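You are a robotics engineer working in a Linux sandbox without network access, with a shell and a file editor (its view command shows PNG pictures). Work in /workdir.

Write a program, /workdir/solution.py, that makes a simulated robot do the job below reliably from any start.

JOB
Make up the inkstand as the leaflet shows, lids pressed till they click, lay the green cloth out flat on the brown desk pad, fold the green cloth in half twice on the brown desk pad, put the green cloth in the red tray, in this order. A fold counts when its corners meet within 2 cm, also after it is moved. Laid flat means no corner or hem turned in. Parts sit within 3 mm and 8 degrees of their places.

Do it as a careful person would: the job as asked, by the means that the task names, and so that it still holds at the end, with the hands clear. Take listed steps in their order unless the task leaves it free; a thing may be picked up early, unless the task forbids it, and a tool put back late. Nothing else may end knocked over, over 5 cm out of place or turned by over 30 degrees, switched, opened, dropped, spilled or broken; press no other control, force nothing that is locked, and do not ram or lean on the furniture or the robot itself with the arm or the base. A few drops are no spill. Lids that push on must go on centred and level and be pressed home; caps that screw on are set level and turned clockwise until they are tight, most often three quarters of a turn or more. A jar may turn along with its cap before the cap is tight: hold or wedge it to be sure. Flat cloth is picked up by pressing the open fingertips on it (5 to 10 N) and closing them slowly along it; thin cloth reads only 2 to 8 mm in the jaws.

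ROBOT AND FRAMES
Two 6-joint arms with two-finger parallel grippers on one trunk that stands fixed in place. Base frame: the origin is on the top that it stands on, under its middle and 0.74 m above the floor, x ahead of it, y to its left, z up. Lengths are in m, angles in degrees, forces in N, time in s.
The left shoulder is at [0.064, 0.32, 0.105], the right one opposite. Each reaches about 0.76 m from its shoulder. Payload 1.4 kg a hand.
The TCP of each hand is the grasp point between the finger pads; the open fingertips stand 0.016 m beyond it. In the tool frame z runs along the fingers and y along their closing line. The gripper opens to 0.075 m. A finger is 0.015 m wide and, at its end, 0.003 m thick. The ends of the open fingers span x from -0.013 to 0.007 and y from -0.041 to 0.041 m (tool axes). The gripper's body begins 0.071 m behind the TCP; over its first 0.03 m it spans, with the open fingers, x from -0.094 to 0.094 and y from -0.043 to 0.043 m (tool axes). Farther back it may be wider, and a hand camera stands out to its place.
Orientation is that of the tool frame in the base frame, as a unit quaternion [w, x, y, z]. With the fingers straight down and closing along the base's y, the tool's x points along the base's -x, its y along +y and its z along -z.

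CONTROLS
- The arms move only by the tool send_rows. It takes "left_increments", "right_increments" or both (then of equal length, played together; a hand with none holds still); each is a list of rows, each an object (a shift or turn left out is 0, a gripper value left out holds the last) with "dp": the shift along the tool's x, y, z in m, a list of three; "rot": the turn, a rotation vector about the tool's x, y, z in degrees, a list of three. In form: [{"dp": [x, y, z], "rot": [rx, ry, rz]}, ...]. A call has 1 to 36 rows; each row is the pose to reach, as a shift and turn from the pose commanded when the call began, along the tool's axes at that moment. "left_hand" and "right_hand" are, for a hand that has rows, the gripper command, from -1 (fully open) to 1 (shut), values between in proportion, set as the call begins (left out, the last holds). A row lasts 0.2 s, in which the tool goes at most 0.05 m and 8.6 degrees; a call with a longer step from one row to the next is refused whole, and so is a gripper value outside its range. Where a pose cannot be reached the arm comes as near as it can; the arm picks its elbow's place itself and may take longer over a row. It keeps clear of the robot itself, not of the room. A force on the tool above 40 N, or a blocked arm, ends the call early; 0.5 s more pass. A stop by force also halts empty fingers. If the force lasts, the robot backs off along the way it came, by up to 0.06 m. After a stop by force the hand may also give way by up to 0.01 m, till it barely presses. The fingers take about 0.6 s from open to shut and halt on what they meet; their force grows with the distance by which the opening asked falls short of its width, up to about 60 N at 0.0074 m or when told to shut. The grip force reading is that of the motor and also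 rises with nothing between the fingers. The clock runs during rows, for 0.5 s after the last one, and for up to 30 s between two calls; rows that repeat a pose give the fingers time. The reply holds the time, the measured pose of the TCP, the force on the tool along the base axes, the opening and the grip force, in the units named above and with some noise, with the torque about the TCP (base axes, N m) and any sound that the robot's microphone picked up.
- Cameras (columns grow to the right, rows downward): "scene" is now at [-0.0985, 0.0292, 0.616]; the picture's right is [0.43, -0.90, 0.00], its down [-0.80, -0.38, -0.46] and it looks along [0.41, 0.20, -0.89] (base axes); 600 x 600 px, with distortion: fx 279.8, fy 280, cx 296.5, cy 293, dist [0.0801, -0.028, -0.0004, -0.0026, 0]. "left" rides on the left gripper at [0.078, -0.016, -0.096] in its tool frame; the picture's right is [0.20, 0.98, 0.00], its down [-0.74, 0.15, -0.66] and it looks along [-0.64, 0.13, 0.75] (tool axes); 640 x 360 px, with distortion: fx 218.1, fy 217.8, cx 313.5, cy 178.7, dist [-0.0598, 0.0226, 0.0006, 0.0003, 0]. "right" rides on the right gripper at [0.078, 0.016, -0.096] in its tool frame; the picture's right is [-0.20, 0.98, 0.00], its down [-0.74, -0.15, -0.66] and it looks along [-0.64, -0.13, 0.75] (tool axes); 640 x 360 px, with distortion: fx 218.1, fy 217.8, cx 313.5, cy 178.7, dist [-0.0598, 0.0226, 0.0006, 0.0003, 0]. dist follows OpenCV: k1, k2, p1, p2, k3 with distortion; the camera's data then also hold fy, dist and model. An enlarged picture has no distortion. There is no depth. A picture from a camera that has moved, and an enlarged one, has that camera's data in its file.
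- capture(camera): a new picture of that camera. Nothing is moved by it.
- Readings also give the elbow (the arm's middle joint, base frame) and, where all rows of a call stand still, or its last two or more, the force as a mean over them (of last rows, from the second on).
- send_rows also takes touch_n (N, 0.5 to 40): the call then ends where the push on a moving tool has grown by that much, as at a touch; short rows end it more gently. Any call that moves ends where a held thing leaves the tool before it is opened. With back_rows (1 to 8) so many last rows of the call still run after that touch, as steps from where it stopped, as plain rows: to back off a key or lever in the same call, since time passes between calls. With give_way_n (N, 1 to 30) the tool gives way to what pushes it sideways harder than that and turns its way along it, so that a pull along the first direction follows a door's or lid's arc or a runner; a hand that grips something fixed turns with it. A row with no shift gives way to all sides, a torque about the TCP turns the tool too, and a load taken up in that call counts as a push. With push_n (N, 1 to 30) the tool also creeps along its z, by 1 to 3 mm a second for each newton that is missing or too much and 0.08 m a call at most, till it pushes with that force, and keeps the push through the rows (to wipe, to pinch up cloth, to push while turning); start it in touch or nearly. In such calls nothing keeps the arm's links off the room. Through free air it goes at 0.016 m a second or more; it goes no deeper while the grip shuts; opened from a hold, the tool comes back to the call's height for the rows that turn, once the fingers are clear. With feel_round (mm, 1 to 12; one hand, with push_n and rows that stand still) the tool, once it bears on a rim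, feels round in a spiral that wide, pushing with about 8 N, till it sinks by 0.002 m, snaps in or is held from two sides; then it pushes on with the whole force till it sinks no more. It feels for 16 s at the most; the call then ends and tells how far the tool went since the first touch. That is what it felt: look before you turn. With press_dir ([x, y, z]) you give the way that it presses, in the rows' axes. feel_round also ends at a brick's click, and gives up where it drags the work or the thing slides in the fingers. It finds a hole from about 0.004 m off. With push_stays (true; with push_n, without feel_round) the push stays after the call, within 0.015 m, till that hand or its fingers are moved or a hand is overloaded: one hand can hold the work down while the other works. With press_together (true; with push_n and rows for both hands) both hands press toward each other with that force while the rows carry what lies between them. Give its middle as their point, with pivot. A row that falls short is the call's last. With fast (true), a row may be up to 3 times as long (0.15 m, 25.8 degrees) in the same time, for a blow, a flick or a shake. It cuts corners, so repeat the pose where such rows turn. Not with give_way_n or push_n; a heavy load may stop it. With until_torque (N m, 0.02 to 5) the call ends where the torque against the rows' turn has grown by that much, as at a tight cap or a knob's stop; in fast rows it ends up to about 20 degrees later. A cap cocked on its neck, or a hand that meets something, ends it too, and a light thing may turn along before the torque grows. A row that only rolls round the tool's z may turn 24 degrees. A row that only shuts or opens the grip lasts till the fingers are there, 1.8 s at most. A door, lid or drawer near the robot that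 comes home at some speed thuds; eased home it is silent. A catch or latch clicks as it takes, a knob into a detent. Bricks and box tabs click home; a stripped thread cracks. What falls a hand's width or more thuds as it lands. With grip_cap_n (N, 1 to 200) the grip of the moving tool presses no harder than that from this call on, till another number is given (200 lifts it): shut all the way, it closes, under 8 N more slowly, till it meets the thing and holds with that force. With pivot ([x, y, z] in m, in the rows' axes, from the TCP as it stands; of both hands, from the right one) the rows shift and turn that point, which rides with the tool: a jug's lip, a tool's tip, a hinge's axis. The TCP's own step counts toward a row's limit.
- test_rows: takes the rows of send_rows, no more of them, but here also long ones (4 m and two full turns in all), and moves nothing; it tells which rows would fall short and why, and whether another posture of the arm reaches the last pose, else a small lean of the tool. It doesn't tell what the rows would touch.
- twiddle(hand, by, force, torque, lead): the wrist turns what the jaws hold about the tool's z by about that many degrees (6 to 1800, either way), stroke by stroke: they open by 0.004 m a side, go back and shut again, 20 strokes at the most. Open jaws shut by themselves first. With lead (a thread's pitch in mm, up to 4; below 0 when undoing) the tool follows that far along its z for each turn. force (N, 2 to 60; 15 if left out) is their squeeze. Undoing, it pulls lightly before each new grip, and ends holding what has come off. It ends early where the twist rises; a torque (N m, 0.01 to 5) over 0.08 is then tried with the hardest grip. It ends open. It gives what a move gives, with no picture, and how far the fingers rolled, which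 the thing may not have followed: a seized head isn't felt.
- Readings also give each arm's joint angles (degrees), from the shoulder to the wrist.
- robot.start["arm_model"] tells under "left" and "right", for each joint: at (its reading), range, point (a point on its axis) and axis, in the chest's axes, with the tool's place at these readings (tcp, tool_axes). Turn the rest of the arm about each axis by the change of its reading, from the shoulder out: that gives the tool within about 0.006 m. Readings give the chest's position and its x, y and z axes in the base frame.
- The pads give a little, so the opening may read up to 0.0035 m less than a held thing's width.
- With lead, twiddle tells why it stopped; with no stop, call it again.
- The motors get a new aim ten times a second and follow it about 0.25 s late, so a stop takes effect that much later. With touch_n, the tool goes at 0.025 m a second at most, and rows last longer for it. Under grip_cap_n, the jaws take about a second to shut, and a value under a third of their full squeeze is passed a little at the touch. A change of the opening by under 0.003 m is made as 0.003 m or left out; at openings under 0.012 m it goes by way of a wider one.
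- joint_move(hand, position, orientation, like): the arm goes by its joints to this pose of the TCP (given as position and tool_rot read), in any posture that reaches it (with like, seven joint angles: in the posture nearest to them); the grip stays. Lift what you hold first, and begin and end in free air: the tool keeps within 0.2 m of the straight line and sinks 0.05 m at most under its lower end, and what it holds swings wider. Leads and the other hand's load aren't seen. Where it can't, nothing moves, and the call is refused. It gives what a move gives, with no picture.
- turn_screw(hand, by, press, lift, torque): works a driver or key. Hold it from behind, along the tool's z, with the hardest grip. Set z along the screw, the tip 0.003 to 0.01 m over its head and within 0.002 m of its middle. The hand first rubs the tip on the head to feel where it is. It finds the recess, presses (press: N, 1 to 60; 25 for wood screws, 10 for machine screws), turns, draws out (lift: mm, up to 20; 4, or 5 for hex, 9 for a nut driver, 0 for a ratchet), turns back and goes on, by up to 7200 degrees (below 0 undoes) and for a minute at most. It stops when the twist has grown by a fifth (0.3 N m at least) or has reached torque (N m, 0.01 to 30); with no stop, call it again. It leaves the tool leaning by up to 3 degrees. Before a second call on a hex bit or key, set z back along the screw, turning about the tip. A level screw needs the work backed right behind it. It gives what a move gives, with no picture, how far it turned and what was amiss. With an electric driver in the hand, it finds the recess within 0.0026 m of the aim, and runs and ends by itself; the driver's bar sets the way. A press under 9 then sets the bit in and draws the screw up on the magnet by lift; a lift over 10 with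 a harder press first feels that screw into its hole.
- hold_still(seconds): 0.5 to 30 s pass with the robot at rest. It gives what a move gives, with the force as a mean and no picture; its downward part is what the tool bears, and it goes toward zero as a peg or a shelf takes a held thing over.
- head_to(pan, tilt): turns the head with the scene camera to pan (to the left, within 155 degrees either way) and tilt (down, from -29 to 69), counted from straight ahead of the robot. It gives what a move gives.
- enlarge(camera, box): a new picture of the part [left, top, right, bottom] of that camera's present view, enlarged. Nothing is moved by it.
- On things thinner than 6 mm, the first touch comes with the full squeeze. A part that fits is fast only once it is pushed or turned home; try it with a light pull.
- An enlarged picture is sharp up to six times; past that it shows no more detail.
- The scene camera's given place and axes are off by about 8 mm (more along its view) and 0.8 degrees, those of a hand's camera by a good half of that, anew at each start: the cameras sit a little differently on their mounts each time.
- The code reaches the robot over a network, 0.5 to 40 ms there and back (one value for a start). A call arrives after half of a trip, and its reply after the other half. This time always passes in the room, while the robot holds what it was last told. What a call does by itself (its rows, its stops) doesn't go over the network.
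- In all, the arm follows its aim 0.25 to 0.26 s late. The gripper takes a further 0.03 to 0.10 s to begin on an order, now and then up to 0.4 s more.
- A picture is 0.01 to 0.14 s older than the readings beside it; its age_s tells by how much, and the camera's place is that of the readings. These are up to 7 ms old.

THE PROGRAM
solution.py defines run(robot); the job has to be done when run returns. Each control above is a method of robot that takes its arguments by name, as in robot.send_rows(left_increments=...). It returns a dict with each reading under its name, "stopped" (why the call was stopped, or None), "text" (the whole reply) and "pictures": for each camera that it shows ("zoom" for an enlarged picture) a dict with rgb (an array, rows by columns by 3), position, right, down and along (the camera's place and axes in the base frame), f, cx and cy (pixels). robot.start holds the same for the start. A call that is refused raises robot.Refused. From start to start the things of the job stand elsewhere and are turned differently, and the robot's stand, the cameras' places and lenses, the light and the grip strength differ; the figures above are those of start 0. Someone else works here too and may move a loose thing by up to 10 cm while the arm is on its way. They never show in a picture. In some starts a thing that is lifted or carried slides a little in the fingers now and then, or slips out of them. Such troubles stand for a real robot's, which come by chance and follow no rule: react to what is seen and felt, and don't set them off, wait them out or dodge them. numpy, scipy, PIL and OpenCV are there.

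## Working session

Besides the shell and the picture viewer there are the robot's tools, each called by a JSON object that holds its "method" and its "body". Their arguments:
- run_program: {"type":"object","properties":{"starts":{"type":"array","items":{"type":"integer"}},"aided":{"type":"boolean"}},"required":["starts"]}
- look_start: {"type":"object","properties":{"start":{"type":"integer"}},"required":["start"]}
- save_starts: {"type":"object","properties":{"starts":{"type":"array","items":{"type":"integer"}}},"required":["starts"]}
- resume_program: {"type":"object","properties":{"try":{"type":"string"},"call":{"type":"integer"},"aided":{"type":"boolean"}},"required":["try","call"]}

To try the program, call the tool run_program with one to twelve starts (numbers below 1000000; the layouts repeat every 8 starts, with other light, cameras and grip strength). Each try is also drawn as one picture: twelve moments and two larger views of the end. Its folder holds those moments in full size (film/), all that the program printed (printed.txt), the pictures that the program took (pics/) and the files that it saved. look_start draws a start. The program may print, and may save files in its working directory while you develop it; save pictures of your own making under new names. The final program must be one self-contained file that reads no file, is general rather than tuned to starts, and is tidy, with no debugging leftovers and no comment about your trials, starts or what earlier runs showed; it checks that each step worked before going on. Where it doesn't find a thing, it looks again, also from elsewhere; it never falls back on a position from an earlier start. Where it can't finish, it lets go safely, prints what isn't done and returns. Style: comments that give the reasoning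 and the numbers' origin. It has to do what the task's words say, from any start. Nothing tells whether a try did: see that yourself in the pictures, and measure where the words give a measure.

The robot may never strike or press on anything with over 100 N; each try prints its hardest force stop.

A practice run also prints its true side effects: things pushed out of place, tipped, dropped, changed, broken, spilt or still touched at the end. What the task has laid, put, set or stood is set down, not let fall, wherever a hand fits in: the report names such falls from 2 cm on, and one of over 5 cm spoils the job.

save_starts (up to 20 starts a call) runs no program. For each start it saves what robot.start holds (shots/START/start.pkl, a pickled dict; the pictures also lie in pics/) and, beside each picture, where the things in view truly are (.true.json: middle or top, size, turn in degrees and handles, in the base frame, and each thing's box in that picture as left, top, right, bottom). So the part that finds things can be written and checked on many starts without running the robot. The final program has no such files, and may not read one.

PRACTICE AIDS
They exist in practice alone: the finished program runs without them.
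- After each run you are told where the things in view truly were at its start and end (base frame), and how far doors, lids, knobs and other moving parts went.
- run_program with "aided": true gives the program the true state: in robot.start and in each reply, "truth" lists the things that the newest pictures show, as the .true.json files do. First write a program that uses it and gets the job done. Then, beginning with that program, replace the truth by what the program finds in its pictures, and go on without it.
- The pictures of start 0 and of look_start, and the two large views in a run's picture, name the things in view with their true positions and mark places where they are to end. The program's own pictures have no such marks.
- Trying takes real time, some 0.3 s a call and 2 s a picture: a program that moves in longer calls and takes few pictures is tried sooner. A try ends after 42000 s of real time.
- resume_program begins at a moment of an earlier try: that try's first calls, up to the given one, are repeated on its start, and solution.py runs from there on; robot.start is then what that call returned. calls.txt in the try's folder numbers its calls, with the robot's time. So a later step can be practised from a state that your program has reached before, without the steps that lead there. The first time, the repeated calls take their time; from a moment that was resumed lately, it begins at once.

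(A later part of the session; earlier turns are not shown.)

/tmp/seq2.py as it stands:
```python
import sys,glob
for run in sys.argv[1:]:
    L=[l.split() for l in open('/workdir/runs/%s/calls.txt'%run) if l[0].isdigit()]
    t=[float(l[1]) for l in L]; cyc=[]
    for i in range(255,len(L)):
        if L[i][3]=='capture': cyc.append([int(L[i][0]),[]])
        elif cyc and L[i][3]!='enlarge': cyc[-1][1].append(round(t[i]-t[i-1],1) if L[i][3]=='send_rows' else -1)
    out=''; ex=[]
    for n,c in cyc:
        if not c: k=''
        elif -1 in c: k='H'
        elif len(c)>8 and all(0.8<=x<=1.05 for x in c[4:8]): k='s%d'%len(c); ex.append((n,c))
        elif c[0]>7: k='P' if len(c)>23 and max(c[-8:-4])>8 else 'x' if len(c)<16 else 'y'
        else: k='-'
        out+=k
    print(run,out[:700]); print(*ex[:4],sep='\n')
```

{"method": "run_program", "body": {"starts": [400,401,402,403,404,405,406,407,408,409,410,411]}}

```text
start 400: the program ran to its end; ended at 940 s after 528 calls; force stops 0; side effects: none; picture: runs/119_start400/film.png
truly, at the start (base frame, m): inkstand base middle [0.11, 0.538, 0.015], turned 94.0 degrees; inkwell middle [0.278, 0.631, 0.027], turned 97.0 degrees; pen socket middle [0.375, 0.525, 0.022], turned 92.0 degrees; desk pen middle [0.355, 0.474, 0.066], turned 92.0 degrees; inkwell middle [0.35, 0.634, 0.027], turned 88.0 degrees; pen socket middle [0.259, 0.522, 0.022], turned 92.0 degrees; desk pen middle [0.282, 0.474, 0.066], turned 91.0 degrees; sand shaker middle [0.317, 0.524, 0.028], turned 92.0 degrees; inkwell lid middle [0.351, 0.574, 0.015], turned 92.0 degrees; inkwell lid middle [0.279, 0.571, 0.015], turned 92.0 degrees; green cloth middle [0.185, 0.217, 0.025], its own corners [[0.276, 0.157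, 0.006], [0.256, 0.236, 0.001], [0.128, 0.3, 0.001], [0.152, 0.144, 0.001]], 18% lying open; brown desk pad top [0.2, 0.215, 0.0], turned 90.0 degrees; red tray inside top [0.235, -0.137, 0.005], turned 90.0 degrees; inkstand leaflet middle [-0.139, 0.569, 0.133], turned 78.0 degrees; red tray middle [0.235, -0.137, 0.011], turned 90.0 degrees; inkstand parts tray middle [0.316, 0.558, 0.019], turned 92.0 degrees
truly, at the end (base frame, m): inkstand base middle [0.11, 0.538, 0.015], turned 94.0 degrees; inkwell middle [0.114, 0.49, 0.034], turned 94.0 degrees; pen socket middle [0.105, 0.636, 0.029], turned 89.0 degrees; desk pen middle [0.118, 0.441, 0.079], turned 148.0 degrees; inkwell middle [0.107, 0.587, 0.034], turned 93.0 degrees; pen socket middle [0.117, 0.44, 0.029], turned 113.0 degrees; desk pen middle [0.105, 0.637, 0.079], turned 136.0 degrees; sand shaker middle [0.11, 0.538, 0.035], turned 99.0 degrees; inkwell lid middle [0.107, 0.587, 0.056], turned 169.0 degrees; inkwell lid middle [0.114, 0.49, 0.056], turned 156.0 degrees; green cloth middle [0.254, -0.138, 0.012], its own corners [[0.32, -0.213, 0.008], [0.325, -0.216, 0.022], [0.325, -0.215, 0.016], [0.325, -0.211, 0.008]], 26% lying open; brown desk pad top [0.2, 0.215, 0.0], turned 90.0 degrees; red tray inside top [0.235, -0.137, 0.005], turned 90.0 degrees; inkstand parts tray middle [0.316, 0.558, 0.019], turned 92.0 degrees; red tray middle [0.235, -0.137, 0.011], turned 90.0 degrees

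start 401: the program ran to its end; ended at 2693 s after 1433 calls; force stops 0; side effects: none; picture: runs/119_start401/film.png
truly, at the start (base frame, m): inkstand base middle [0.113, 0.559, 0.015], turned 86.0 degrees; inkwell middle [0.294, 0.633, 0.027], turned 88.0 degrees; pen socket middle [0.374, 0.513, 0.022], turned 83.0 degrees; desk pen middle [0.346, 0.465, 0.066], turned 83.0 degrees; inkwell middle [0.366, 0.624, 0.027], turned 79.0 degrees; pen socket middle [0.26, 0.527, 0.022], turned 83.0 degrees; desk pen middle [0.273, 0.477, 0.066], turned 82.0 degrees; sand shaker middle [0.317, 0.52, 0.028], turned 83.0 degrees; inkwell lid middle [0.358, 0.564, 0.015], turned 83.0 degrees; inkwell lid middle [0.287, 0.573, 0.015], turned 83.0 degrees; green cloth middle [0.185, 0.217, 0.025], its own corners [[0.276, 0.157, 0.006], [0.256, 0.236, 0.001], [0.128, 0.3, 0.001], [0.152, 0.144, 0.001]], 18% lying open; brown desk pad top [0.2, 0.215, 0.0], turned 90.0 degrees; red tray inside top [0.264, -0.156, 0.005], turned 95.0 degrees; red tray middle [0.264, -0.156, 0.011], turned 95.0 degrees; inkstand parts tray middle [0.321, 0.554, 0.019], turned 83.0 degrees; inkstand leaflet middle [-0.153, 0.447, 0.133], turned 82.0 degrees
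truly, at the end (base frame, m): inkstand base middle [0.113, 0.559, 0.015], turned 86.0 degrees; inkwell middle [0.109, 0.511, 0.034], turned 86.0 degrees; pen socket middle [0.12, 0.658, 0.029], turned 90.0 degrees; desk pen middle [0.106, 0.462, 0.079], turned 138.0 degrees; inkwell middle [0.116, 0.607, 0.034], turned 86.0 degrees; pen socket middle [0.106, 0.462, 0.029], turned 119.0 degrees; desk pen middle [0.121, 0.658, 0.079], turned 124.0 degrees; sand shaker middle [0.114, 0.559, 0.035], turned 100.0 degrees; inkwell lid middle [0.109, 0.511, 0.056], turned 169.0 degrees; inkwell lid middle [0.116, 0.607, 0.056], turned 152.0 degrees; green cloth middle [0.287, -0.161, 0.011], its own corners [[0.367, -0.223, 0.006], [0.369, -0.221, 0.01], [0.374, -0.219, 0.007], [0.368, -0.225, 0.007]], 25% lying open; brown desk pad top [0.2, 0.215, 0.0], turned 90.0 degrees; red tray inside top [0.264, -0.156, 0.005], turned 95.0 degrees; red tray middle [0.264, -0.156, 0.011], turned 95.0 degrees; inkstand parts tray middle [0.321, 0.554, 0.019], turned 83.0 degrees

start 402: the program ran to its end; ended at 2077 s after 1094 calls; force stops 0; side effects: none; picture: runs/119_start402/film.png
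truly, at the start (base frame, m): inkstand base middle [0.108, 0.549, 0.015], turned 91.0 degrees; inkwell middle [0.267, 0.623, 0.027], turned 97.0 degrees; pen socket middle [0.364, 0.516, 0.022], turned 92.0 degrees; desk pen middle [0.344, 0.465, 0.066], turned 92.0 degrees; inkwell middle [0.339, 0.625, 0.027], turned 88.0 degrees; pen socket middle [0.249, 0.513, 0.022], turned 92.0 degrees; desk pen middle [0.272, 0.463, 0.066], turned 92.0 degrees; sand shaker middle [0.307, 0.515, 0.028], turned 92.0 degrees; inkwell lid middle [0.341, 0.565, 0.015], turned 92.0 degrees; inkwell lid middle [0.269, 0.563, 0.015], turned 92.0 degrees; green cloth middle [0.185, 0.217, 0.025], its own corners [[0.276, 0.157, 0.006], [0.256, 0.236, 0.001], [0.128, 0.3, 0.001], [0.152, 0.144, 0.001]], 18% lying open; brown desk pad top [0.2, 0.215, 0.0], turned 90.0 degrees; red tray inside top [0.275, -0.128, 0.005], turned 69.0 degrees; inkstand parts tray middle [0.306, 0.549, 0.019], turned 92.0 degrees; red tray middle [0.275, -0.128, 0.011], turned 69.0 degrees; inkstand leaflet middle [-0.145, 0.495, 0.133], turned 89.0 degrees
truly, at the end (base frame, m): inkstand base middle [0.108, 0.549, 0.015], turned 91.0 degrees; inkwell middle [0.11, 0.501, 0.034], turned 91.0 degrees; pen socket middle [0.106, 0.648, 0.029], turned 106.0 degrees; desk pen middle [0.112, 0.452, 0.079], turned 154.0 degrees; inkwell middle [0.107, 0.596, 0.034], turned 91.0 degrees; pen socket middle [0.111, 0.452, 0.029], turned 124.0 degrees; desk pen middle [0.106, 0.648, 0.079], turned 135.0 degrees; sand shaker middle [0.108, 0.55, 0.035], turned 99.0 degrees; inkwell lid middle [0.107, 0.596, 0.056], turned 140.0 degrees; inkwell lid middle [0.11, 0.501, 0.056], turned 116.0 degrees; green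 cloth middle [0.299, -0.142, 0.009], its own corners [[0.343, -0.23, 0.006], [0.336, -0.238, 0.018], [0.339, -0.238, 0.015], [0.337, -0.233, 0.006]], 26% lying open; brown desk pad top [0.2, 0.215, 0.0], turned 90.0 degrees; red tray inside top [0.275, -0.128, 0.005], turned 69.0 degrees; red tray middle [0.275, -0.128, 0.011], turned 69.0 degrees; inkstand parts tray middle [0.306, 0.548, 0.019], turned 92.0 degrees

start 403: the program ran to its end; ended at 4240 s after 2204 calls; force stops 0; side effects: none; picture: runs/119_start403/film.png
truly, at the start (base frame, m): inkstand base middle [0.092, 0.551, 0.015], turned 105.0 degrees; inkwell middle [0.281, 0.644, 0.027], turned 92.0 degrees; pen socket middle [0.368, 0.53, 0.022], turned 87.0 degrees; desk pen middle [0.344, 0.481, 0.066], turned 87.0 degrees; inkwell middle [0.353, 0.64, 0.027], turned 83.0 degrees; pen socket middle [0.253, 0.537, 0.022], turned 87.0 degrees; desk pen middle [0.272, 0.485, 0.066], turned 87.0 degrees; sand shaker middle [0.311, 0.534, 0.028], turned 87.0 degrees; inkwell lid middle [0.349, 0.581, 0.015], turned 87.0 degrees; inkwell lid middle [0.278, 0.584, 0.015], turned 87.0 degrees; green cloth middle [0.185, 0.217, 0.025], its own corners [[0.276, 0.157, 0.006], [0.256, 0.236, 0.001], [0.128, 0.3, 0.001], [0.152, 0.144, 0.001]], 18% lying open; brown desk pad top [0.2, 0.215, 0.0], turned 90.0 degrees; red tray inside top [0.245, -0.132, 0.005], turned 84.0 degrees; inkstand parts tray middle [0.313, 0.568, 0.019], turned 87.0 degrees; red tray middle [0.245, -0.132, 0.011], turned 84.0 degrees; inkstand leaflet middle [-0.14, 0.514, 0.133], turned 88.0 degrees
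truly, at the end (base frame, m): inkstand base middle [0.092, 0.551, 0.015], turned 105.0 degrees; inkwell middle [0.105, 0.504, 0.034], turned 105.0 degrees; pen socket middle [0.066, 0.645, 0.029], turned 93.0 degrees; desk pen middle [0.118, 0.457, 0.079], turned 143.0 degrees; inkwell middle [0.079, 0.597, 0.034], turned 104.0 degrees; pen socket middle [0.118, 0.456, 0.029], turned 124.0 degrees; desk pen middle [0.067, 0.645, 0.079], turned 134.0 degrees; sand shaker middle [0.092, 0.551, 0.035], turned 105.0 degrees; inkwell lid middle [0.105, 0.504, 0.056], turned 159.0 degrees; inkwell lid middle [0.079, 0.597, 0.056], turned 160.0 degrees; green cloth middle [0.264, 0.187, 0.002], its own corners [[0.175, 0.037, 0.002], [0.168, 0.32, 0.015], [0.397, 0.355, 0.002], [0.422, 0.043, 0.008]], 85% lying open; brown desk pad top [0.2, 0.215, 0.0], turned 90.0 degrees; red tray inside top [0.245, -0.132, 0.005], turned 84.0 degrees; inkstand parts tray middle [0.313, 0.568, 0.019], turned 87.0 degrees; red tray middle [0.245, -0.132, 0.011], turned 84.0 degrees
Not done: lay the cloth out flat, fold the cloth twice, put the cloth in the tray (the cloth does not come to lie flat).

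start 404: the program ran to its end; ended at 961 s after 546 calls; force stops 0; side effects: none; picture: runs/119_start404/film.png
truly, at the start (base frame, m): inkstand base middle [0.097, 0.565, 0.015], turned 79.0 degrees; inkwell middle [0.264, 0.61, 0.027], turned 95.0 degrees; pen socket middle [0.358, 0.501, 0.022], turned 90.0 degrees; desk pen middle [0.336, 0.45, 0.066], turned 90.0 degrees; inkwell middle [0.336, 0.61, 0.027], turned 86.0 degrees; pen socket middle [0.242, 0.501, 0.022], turned 90.0 degrees; desk pen middle [0.264, 0.45, 0.066], turned 90.0 degrees; sand shaker middle [0.3, 0.501, 0.028], turned 90.0 degrees; inkwell lid middle [0.336, 0.55, 0.015], turned 90.0 degrees; inkwell lid middle [0.264, 0.55, 0.015], turned 90.0 degrees; green cloth middle [0.185, 0.217, 0.025], its own corners [[0.276, 0.157, 0.006], [0.256, 0.236, 0.001], [0.128, 0.3, 0.001], [0.152, 0.144, 0.001]], 18% lying open; brown desk pad top [0.2, 0.215, 0.0], turned 90.0 degrees; red tray inside top [0.287, -0.12, 0.005], turned 97.0 degrees; red tray middle [0.287, -0.12, 0.011], turned 97.0 degrees; inkstand leaflet middle [-0.144, 0.504, 0.133], turned 88.0 degrees; inkstand parts tray middle [0.3, 0.535, 0.019], turned 90.0 degrees
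truly, at the end (base frame, m): inkstand base middle [0.097, 0.565, 0.015], turned 79.0 degrees; inkwell middle [0.088, 0.518, 0.034], turned 79.0 degrees; pen socket middle [0.115, 0.662, 0.029], turned 105.0 degrees; desk pen middle [0.076, 0.471, 0.079], turned 151.0 degrees; inkwell middle [0.106, 0.612, 0.034], turned 79.0 degrees; pen socket middle [0.078, 0.468, 0.029], turned 127.0 degrees; desk pen middle [0.116, 0.662, 0.079], turned 134.0 degrees; sand shaker middle [0.097, 0.565, 0.035], turned 101.0 degrees; inkwell lid middle [0.106, 0.612, 0.056], turned 79.0 degrees; inkwell lid middle [0.088, 0.518, 0.056], turned 119.0 degrees; green cloth middle [0.306, -0.119, 0.009], its own corners [[0.389, -0.178, 0.006], [0.387, -0.182, 0.009], [0.391, -0.184, 0.009], [0.389, -0.184, 0.006]], 25% lying open; brown desk pad top [0.2, 0.215, 0.0], turned 90.0 degrees; red tray inside top [0.287, -0.12, 0.005], turned 97.0 degrees; inkstand parts tray middle [0.3, 0.535, 0.019], turned 90.0 degrees; red tray middle [0.287, -0.12, 0.011], turned 97.0 degrees

start 405: the program ran to its end; ended at 3306 s after 1749 calls; force stops 0; side effects: none; picture: runs/119_start405/film.png
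truly, at the start (base frame, m): inkstand base middle [0.112, 0.537, 0.015], turned 93.0 degrees; inkwell middle [0.264, 0.61, 0.027], turned 95.0 degrees; pen socket middle [0.358, 0.501, 0.022], turned 90.0 degrees; desk pen middle [0.336, 0.45, 0.066], turned 90.0 degrees; inkwell middle [0.336, 0.61, 0.027], turned 86.0 degrees; pen socket middle [0.242, 0.501, 0.022], turned 90.0 degrees; desk pen middle [0.264, 0.45, 0.066], turned 90.0 degrees; sand shaker middle [0.3, 0.501, 0.028], turned 90.0 degrees; inkwell lid middle [0.336, 0.55, 0.015], turned 90.0 degrees; inkwell lid middle [0.264, 0.55, 0.015], turned 90.0 degrees; green cloth middle [0.185, 0.217, 0.025], its own corners [[0.276, 0.157, 0.006], [0.256, 0.236, 0.001], [0.128, 0.3, 0.001], [0.152, 0.144, 0.001]], 18% lying open; brown desk pad top [0.2, 0.215, 0.0], turned 90.0 degrees; red tray inside top [0.273, -0.152, 0.005], turned 83.0 degrees; inkstand parts tray middle [0.3, 0.535, 0.019], turned 90.0 degrees; red tray middle [0.273, -0.152, 0.011], turned 83.0 degrees; inkstand leaflet middle [-0.114, 0.584, 0.133], turned 88.0 degrees
truly, at the end (base frame, m): inkstand base middle [0.117, 0.606, 0.015], turned 94.0 degrees; inkwell middle [0.121, 0.558, 0.034], turned 94.0 degrees; pen socket middle [0.111, 0.704, 0.029], turned 104.0 degrees; desk pen middle [0.124, 0.509, 0.079], turned 136.0 degrees; inkwell middle [0.114, 0.654, 0.034], turned 94.0 degrees; pen socket middle [0.124, 0.509, 0.029], turned 111.0 degrees; desk pen middle [0.11, 0.705, 0.079], turned 135.0 degrees; sand shaker middle [0.117, 0.606, 0.035], turned 98.0 degrees; inkwell lid middle [0.114, 0.654, 0.056], turned 179.0 degrees; inkwell lid middle [0.121, 0.558, 0.056], turned 156.0 degrees; green cloth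 middle [0.295, -0.155, 0.011], its own corners [[0.364, -0.231, 0.009], [0.355, -0.233, 0.006], [0.356, -0.24, 0.009], [0.363, -0.232, 0.008]], 25% lying open; brown desk pad top [0.2, 0.215, 0.0], turned 90.0 degrees; red tray inside top [0.273, -0.152, 0.005], turned 83.0 degrees; red tray middle [0.273, -0.152, 0.011], turned 83.0 degrees; inkstand parts tray middle [0.3, 0.535, 0.019], turned 90.0 degrees

start 406: the program ran to its end; ended at 1285 s after 1056 calls; force stops 0; side effects: signing cloth on the floor; picture: runs/119_start406/film.png
truly, at the start (base frame, m): inkstand base middle [0.123, 0.567, 0.015], turned 90.0 degrees; inkwell middle [0.281, 0.623, 0.027], turned 93.0 degrees; pen socket middle [0.371, 0.512, 0.022], turned 88.0 degrees; desk pen middle [0.348, 0.461, 0.066], turned 88.0 degrees; inkwell middle [0.353, 0.621, 0.027], turned 84.0 degrees; pen socket middle [0.256, 0.515, 0.022], turned 88.0 degrees; desk pen middle [0.276, 0.463, 0.066], turned 88.0 degrees; sand shaker middle [0.314, 0.513, 0.028], turned 88.0 degrees; inkwell lid middle [0.351, 0.561, 0.015], turned 88.0 degrees; inkwell lid middle [0.279, 0.563, 0.015], turned 88.0 degrees; green cloth middle [0.185, 0.217, 0.025], its own corners [[0.276, 0.157, 0.006], [0.256, 0.236, 0.001], [0.128, 0.3, 0.001], [0.152, 0.144, 0.001]], 18% lying open; brown desk pad top [0.2, 0.215, 0.0], turned 90.0 degrees; red tray inside top [0.269, -0.143, 0.005], turned 74.0 degrees; inkstand parts tray middle [0.315, 0.547, 0.019], turned 88.0 degrees; red tray middle [0.269, -0.143, 0.011], turned 74.0 degrees; inkstand leaflet middle [-0.158, 0.525, 0.133], turned 80.0 degrees
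truly, at the end (base frame, m): inkstand base middle [0.123, 0.567, 0.015], turned 90.0 degrees; inkwell middle [0.124, 0.518, 0.034], turned 90.0 degrees; pen socket middle [0.123, 0.665, 0.029], turned 120.0 degrees; desk pen middle [0.125, 0.47, 0.079], turned 129.0 degrees; inkwell middle [0.122, 0.615, 0.034], turned 90.0 degrees; pen socket middle [0.124, 0.469, 0.029], turned 106.0 degrees; desk pen middle [0.123, 0.665, 0.079], turned 131.0 degrees; sand shaker middle [0.124, 0.567, 0.035], turned 94.0 degrees; inkwell lid middle [0.124, 0.518, 0.056], turned 110.0 degrees; inkwell lid middle [0.122, 0.615, 0.056], turned 157.0 degrees; green cloth middle [0.451, 0.365, -0.724], its own corners [[0.453, 0.201, -0.734], [0.475, 0.478, -0.739], [0.394, 0.465, -0.729], [0.501, 0.244, -0.709]], 23% lying open; brown desk pad top [0.2, 0.215, 0.0], turned 90.0 degrees; red tray inside top [0.269, -0.143, 0.005], turned 74.0 degrees; red tray middle [0.269, -0.143, 0.011], turned 74.0 degrees; inkstand parts tray middle [0.315, 0.547, 0.019], turned 89.0 degrees
Not done: lay the cloth out flat, fold the cloth twice, put the cloth in the tray (the cloth does not come to lie flat).

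start 407: the program ran to its end; ended at 1234 s after 666 calls; force stops 0; side effects: none; picture: runs/119_start407/film.png
truly, at the start (base frame, m): inkstand base middle [0.102, 0.561, 0.015], turned 79.0 degrees; inkwell middle [0.264, 0.61, 0.027], turned 95.0 degrees; pen socket middle [0.358, 0.501, 0.022], turned 90.0 degrees; desk pen middle [0.336, 0.45, 0.066], turned 90.0 degrees; inkwell middle [0.336, 0.61, 0.027], turned 86.0 degrees; pen socket middle [0.242, 0.501, 0.022], turned 90.0 degrees; desk pen middle [0.264, 0.45, 0.066], turned 90.0 degrees; sand shaker middle [0.3, 0.501, 0.028], turned 90.0 degrees; inkwell lid middle [0.336, 0.55, 0.015], turned 90.0 degrees; inkwell lid middle [0.264, 0.55, 0.015], turned 90.0 degrees; green cloth middle [0.185, 0.217, 0.025], its own corners [[0.276, 0.157, 0.006], [0.256, 0.236, 0.001], [0.128, 0.3, 0.001], [0.152, 0.144, 0.001]], 18% lying open; brown desk pad top [0.2, 0.215, 0.0], turned 90.0 degrees; red tray inside top [0.303, -0.144, 0.005], turned 93.0 degrees; red tray middle [0.303, -0.144, 0.011], turned 93.0 degrees; inkstand parts tray middle [0.3, 0.535, 0.019], turned 90.0 degrees; inkstand leaflet middle [-0.151, 0.446, 0.133], turned 94.0 degrees
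truly, at the end (base frame, m): inkstand base middle [0.102, 0.561, 0.015], turned 79.0 degrees; inkwell middle [0.093, 0.514, 0.034], turned 79.0 degrees; pen socket middle [0.122, 0.658, 0.029], turned 86.0 degrees; desk pen middle [0.084, 0.466, 0.079], turned 153.0 degrees; inkwell middle [0.111, 0.608, 0.034], turned 79.0 degrees; pen socket middle [0.084, 0.465, 0.029], turned 124.0 degrees; desk pen middle [0.122, 0.658, 0.079], turned 132.0 degrees; sand shaker middle [0.103, 0.561, 0.035], turned 119.0 degrees; inkwell lid middle [0.111, 0.608, 0.056], turned 68.0 degrees; inkwell lid middle [0.093, 0.514, 0.056], turned 160.0 degrees; green cloth middle [0.327, -0.138, 0.011], its own corners [[0.394, -0.214, 0.006], [0.4, -0.212, 0.006], [0.404, -0.209, 0.01], [0.395, -0.21, 0.006]], 24% lying open; brown desk pad top [0.2, 0.215, 0.0], turned 90.0 degrees; red tray inside top [0.303, -0.144, 0.005], turned 93.0 degrees; red tray middle [0.303, -0.144, 0.011], turned 93.0 degrees; inkstand parts tray middle [0.3, 0.535, 0.019], turned 90.0 degrees

start 408: the program ran to its end; ended at 2446 s after 1297 calls; force stops 0; side effects: none; picture: runs/119_start408/film.png
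truly, at the start (base frame, m): inkstand base middle [0.11, 0.538, 0.015], turned 94.0 degrees; inkwell middle [0.278, 0.631, 0.027], turned 97.0 degrees; pen socket middle [0.375, 0.525, 0.022], turned 92.0 degrees; desk pen middle [0.355, 0.474, 0.066], turned 92.0 degrees; inkwell middle [0.35, 0.634, 0.027], turned 88.0 degrees; pen socket middle [0.259, 0.522, 0.022], turned 92.0 degrees; desk pen middle [0.283, 0.471, 0.066], turned 92.0 degrees; sand shaker middle [0.317, 0.524, 0.028], turned 92.0 degrees; inkwell lid middle [0.351, 0.574, 0.015], turned 92.0 degrees; inkwell lid middle [0.279, 0.571, 0.015], turned 92.0 degrees; green cloth middle [0.185, 0.217, 0.025], its own corners [[0.276, 0.157, 0.006], [0.256, 0.236, 0.001], [0.128, 0.3, 0.001], [0.152, 0.144, 0.001]], 18% lying open; brown desk pad top [0.2, 0.215, 0.0], turned 90.0 degrees; red tray inside top [0.235, -0.137, 0.005], turned 90.0 degrees; inkstand leaflet middle [-0.139, 0.569, 0.133], turned 78.0 degrees; red tray middle [0.235, -0.137, 0.011], turned 90.0 degrees; inkstand parts tray middle [0.316, 0.558, 0.019], turned 92.0 degrees
truly, at the end (base frame, m): inkstand base middle [0.11, 0.538, 0.015], turned 94.0 degrees; inkwell middle [0.113, 0.49, 0.034], turned 94.0 degrees; pen socket middle [0.105, 0.636, 0.029], turned 90.0 degrees; desk pen middle [0.117, 0.441, 0.079], turned 146.0 degrees; inkwell middle [0.107, 0.586, 0.034], turned 94.0 degrees; pen socket middle [0.117, 0.44, 0.029], turned 111.0 degrees; desk pen middle [0.105, 0.637, 0.079], turned 137.0 degrees; sand shaker middle [0.111, 0.538, 0.035], turned 88.0 degrees; inkwell lid middle [0.107, 0.586, 0.056], turned 170.0 degrees; inkwell lid middle [0.113, 0.49, 0.056], turned 156.0 degrees; green cloth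 middle [0.257, -0.138, 0.012], its own corners [[0.33, -0.214, 0.009], [0.324, -0.214, 0.006], [0.324, -0.216, 0.006], [0.327, -0.215, 0.006]], 25% lying open; brown desk pad top [0.2, 0.215, 0.0], turned 90.0 degrees; red tray inside top [0.235, -0.137, 0.005], turned 90.0 degrees; inkstand parts tray middle [0.316, 0.558, 0.019], turned 92.0 degrees; red tray middle [0.235, -0.137, 0.011], turned 90.0 degrees

start 409: the program ran to its end; ended at 980 s after 555 calls; force stops 0; side effects: none; picture: runs/119_start409/film.png
truly, at the start (base frame, m): inkstand base middle [0.113, 0.559, 0.015], turned 86.0 degrees; inkwell middle [0.294, 0.633, 0.027], turned 88.0 degrees; pen socket middle [0.374, 0.513, 0.022], turned 83.0 degrees; desk pen middle [0.346, 0.465, 0.066], turned 83.0 degrees; inkwell middle [0.366, 0.624, 0.027], turned 79.0 degrees; pen socket middle [0.26, 0.527, 0.022], turned 83.0 degrees; desk pen middle [0.275, 0.474, 0.066], turned 83.0 degrees; sand shaker middle [0.317, 0.52, 0.028], turned 83.0 degrees; inkwell lid middle [0.358, 0.564, 0.015], turned 83.0 degrees; inkwell lid middle [0.287, 0.573, 0.015], turned 83.0 degrees; green cloth middle [0.185, 0.217, 0.025], its own corners [[0.276, 0.157, 0.006], [0.256, 0.236, 0.001], [0.128, 0.3, 0.001], [0.152, 0.144, 0.001]], 18% lying open; brown desk pad top [0.2, 0.215, 0.0], turned 90.0 degrees; red tray inside top [0.264, -0.156, 0.005], turned 95.0 degrees; red tray middle [0.264, -0.156, 0.011], turned 95.0 degrees; inkstand parts tray middle [0.321, 0.554, 0.019], turned 83.0 degrees; inkstand leaflet middle [-0.153, 0.447, 0.133], turned 82.0 degrees
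truly, at the end (base frame, m): inkstand base middle [0.113, 0.559, 0.015], turned 86.0 degrees; inkwell middle [0.111, 0.511, 0.034], turned 86.0 degrees; pen socket middle [0.12, 0.658, 0.029], turned 89.0 degrees; desk pen middle [0.107, 0.463, 0.079], turned 138.0 degrees; inkwell middle [0.116, 0.607, 0.034], turned 86.0 degrees; pen socket middle [0.107, 0.462, 0.029], turned 128.0 degrees; desk pen middle [0.12, 0.658, 0.079], turned 125.0 degrees; sand shaker middle [0.113, 0.559, 0.035], turned 91.0 degrees; inkwell lid middle [0.111, 0.511, 0.056], turned 169.0 degrees; inkwell lid middle [0.116, 0.607, 0.056], turned 153.0 degrees; green cloth middle [0.276, -0.159, 0.008], its own corners [[0.362, -0.22, 0.006], [0.364, -0.217, 0.013], [0.363, -0.215, 0.007], [0.357, -0.228, 0.009]], 26% lying open; brown desk pad top [0.2, 0.215, 0.0], turned 90.0 degrees; red tray inside top [0.264, -0.156, 0.005], turned 95.0 degrees; red tray middle [0.264, -0.156, 0.011], turned 95.0 degrees; inkstand parts tray middle [0.321, 0.554, 0.019], turned 83.0 degrees

start 410: the program ran to its end; ended at 1018 s after 566 calls; force stops 0; side effects: none; picture: runs/119_start410/film.png
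truly, at the start (base frame, m): inkstand base middle [0.108, 0.549, 0.015], turned 91.0 degrees; inkwell middle [0.267, 0.623, 0.027], turned 97.0 degrees; pen socket middle [0.364, 0.516, 0.022], turned 92.0 degrees; desk pen middle [0.344, 0.465, 0.066], turned 92.0 degrees; inkwell middle [0.339, 0.625, 0.027], turned 88.0 degrees; pen socket middle [0.249, 0.513, 0.022], turned 92.0 degrees; desk pen middle [0.272, 0.463, 0.066], turned 92.0 degrees; sand shaker middle [0.307, 0.515, 0.028], turned 92.0 degrees; inkwell lid middle [0.341, 0.565, 0.015], turned 92.0 degrees; inkwell lid middle [0.269, 0.563, 0.015], turned 92.0 degrees; green cloth middle [0.185, 0.217, 0.025], its own corners [[0.276, 0.157, 0.006], [0.256, 0.236, 0.001], [0.128, 0.3, 0.001], [0.152, 0.144, 0.001]], 18% lying open; brown desk pad top [0.2, 0.215, 0.0], turned 90.0 degrees; red tray inside top [0.275, -0.128, 0.005], turned 69.0 degrees; inkstand parts tray middle [0.306, 0.549, 0.019], turned 92.0 degrees; red tray middle [0.275, -0.128, 0.011], turned 69.0 degrees; inkstand leaflet middle [-0.145, 0.495, 0.133], turned 89.0 degrees
truly, at the end (base frame, m): inkstand base middle [0.108, 0.549, 0.015], turned 91.0 degrees; inkwell middle [0.109, 0.5, 0.034], turned 91.0 degrees; pen socket middle [0.106, 0.648, 0.029], turned 89.0 degrees; desk pen middle [0.11, 0.449, 0.079], turned 145.0 degrees; inkwell middle [0.108, 0.596, 0.034], turned 91.0 degrees; pen socket middle [0.111, 0.452, 0.029], turned 119.0 degrees; desk pen middle [0.106, 0.647, 0.079], turned 136.0 degrees; sand shaker middle [0.108, 0.549, 0.035], turned 100.0 degrees; inkwell lid middle [0.108, 0.596, 0.056], turned 120.0 degrees; inkwell lid middle [0.109, 0.5, 0.056], turned 117.0 degrees; green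 cloth middle [0.292, -0.137, 0.011], its own corners [[0.337, -0.23, 0.008], [0.331, -0.234, 0.007], [0.334, -0.231, 0.006], [0.326, -0.23, 0.006]], 25% lying open; brown desk pad top [0.2, 0.215, 0.0], turned 90.0 degrees; red tray inside top [0.275, -0.128, 0.005], turned 69.0 degrees; inkstand parts tray middle [0.306, 0.548, 0.019], turned 92.0 degrees; red tray middle [0.275, -0.128, 0.011], turned 69.0 degrees

start 411: the program ran to its end; ended at 2131 s after 1148 calls; force stops 0; side effects: none; picture: runs/119_start411/film.png
truly, at the start (base frame, m): inkstand base middle [0.092, 0.551, 0.015], turned 105.0 degrees; inkwell middle [0.281, 0.644, 0.027], turned 92.0 degrees; pen socket middle [0.368, 0.53, 0.022], turned 87.0 degrees; desk pen middle [0.344, 0.481, 0.066], turned 87.0 degrees; inkwell middle [0.353, 0.64, 0.027], turned 83.0 degrees; pen socket middle [0.253, 0.537, 0.022], turned 87.0 degrees; desk pen middle [0.272, 0.485, 0.066], turned 87.0 degrees; sand shaker middle [0.311, 0.534, 0.028], turned 87.0 degrees; inkwell lid middle [0.349, 0.581, 0.015], turned 87.0 degrees; inkwell lid middle [0.278, 0.584, 0.015], turned 87.0 degrees; green cloth middle [0.185, 0.217, 0.025], its own corners [[0.276, 0.157, 0.006], [0.256, 0.236, 0.001], [0.128, 0.3, 0.001], [0.152, 0.144, 0.001]], 18% lying open; brown desk pad top [0.2, 0.215, 0.0], turned 90.0 degrees; red tray inside top [0.245, -0.132, 0.005], turned 84.0 degrees; inkstand parts tray middle [0.313, 0.568, 0.019], turned 87.0 degrees; red tray middle [0.245, -0.132, 0.011], turned 84.0 degrees; inkstand leaflet middle [-0.14, 0.514, 0.133], turned 88.0 degrees
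truly, at the end (base frame, m): inkstand base middle [0.092, 0.551, 0.015], turned 105.0 degrees; inkwell middle [0.105, 0.504, 0.034], turned 104.0 degrees; pen socket middle [0.067, 0.646, 0.029], turned 98.0 degrees; desk pen middle [0.118, 0.457, 0.079], turned 144.0 degrees; inkwell middle [0.079, 0.597, 0.034], turned 105.0 degrees; pen socket middle [0.118, 0.457, 0.029], turned 125.0 degrees; desk pen middle [0.068, 0.646, 0.079], turned 133.0 degrees; sand shaker middle [0.092, 0.55, 0.035], turned 105.0 degrees; inkwell lid middle [0.079, 0.597, 0.056], turned 168.0 degrees; inkwell lid middle [0.105, 0.504, 0.056], turned 152.0 degrees; green cloth middle [0.26, -0.138, 0.009], its own corners [[0.334, -0.209, 0.006], [0.333, -0.216, 0.006], [0.329, -0.219, 0.01], [0.328, -0.216, 0.013]], 25% lying open; brown desk pad top [0.2, 0.215, 0.0], turned 90.0 degrees; red tray inside top [0.245, -0.132, 0.005], turned 84.0 degrees; red tray middle [0.245, -0.132, 0.011], turned 84.0 degrees; inkstand parts tray middle [0.313, 0.568, 0.019], turned 87.0 degrees
```

```bash
cd /workdir/runs && for s in 401 402 403 405 406 407 408 411; do python3 /tmp/seq2.py 119_start$s | head -1; done; cat > /tmp/zm.py <<'E'
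import sys,glob,numpy as np,cv2
from PIL import Image
run,lo,hi,cols,size=sys.argv[1],*map(int,sys.argv[2:6]); out=sys.argv[6] if len(sys.argv)>6 else 'm'
num=lambda f:int(f.split('/')[-1].split('_')[0])
fs=[f for f in sorted(glob.glob('/workdir/runs/%s/pics/*_zoom.png'%run),key=num) if lo<=num(f)<=hi and Image.open(f).size==(600,600)]
fs=[f for k,f in enumerate(fs) if k==0 or num(f)-num(fs[k-1])>2]
ims=[]
for f in fs:
    im=np.array(Image.open(f).convert('RGB').resize((size,size),Image.LANCZOS)); cv2.putText(im,str(num(f)),(2,12),0,0.45,(255,255,0),1); ims.append(im)
ims+=[ims[0]*0]*(-len(ims)%cols)
Image.fromarray(np.vstack([np.hstack(ims[k:k+cols]) for k in range(0,len(ims),cols)])).save('/workdir/pics/%s.png'%out); print(len(fs))
E
python3 /tmp/zm.py 119_start406 240 2000 7 220 m; python3 /tmp/zm.py 119_start403 240 2300 14 135 m2
```

```text
119_start401 P-----H--------PPPPP--H--s9-----P--H---s9----------yP-yPP----H---------------s10x-
119_start402 P--s15-P---s15-P-H--s9----------P-y-PPP-H----------------HH-
119_start403 PPP-s15-P--H--H-P-H-Px-s15--s15-P-------s15--P--H----s9----PPxP--H-------------yP-PP---H--P-s15-P--H---H-----H--------P-
119_start405 --yPP-H--s9----------yyP-PP-H--------yPPPPP-s15---H---s9----------yyyyyyPPP--H---s9--------------
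119_start406 ----PPPP-P---H-P---H-
119_start407 -PP--H-P-H--s9-----------s10--
119_start408 yP--H-------------PP----H---s9----------xP---H--s9-----PPP-H--s9-----------s9--
119_start411 P-H---s9----------PP---H--s9-----s9----PPPyP---H---s9-----s9-----s10--
18
112
```

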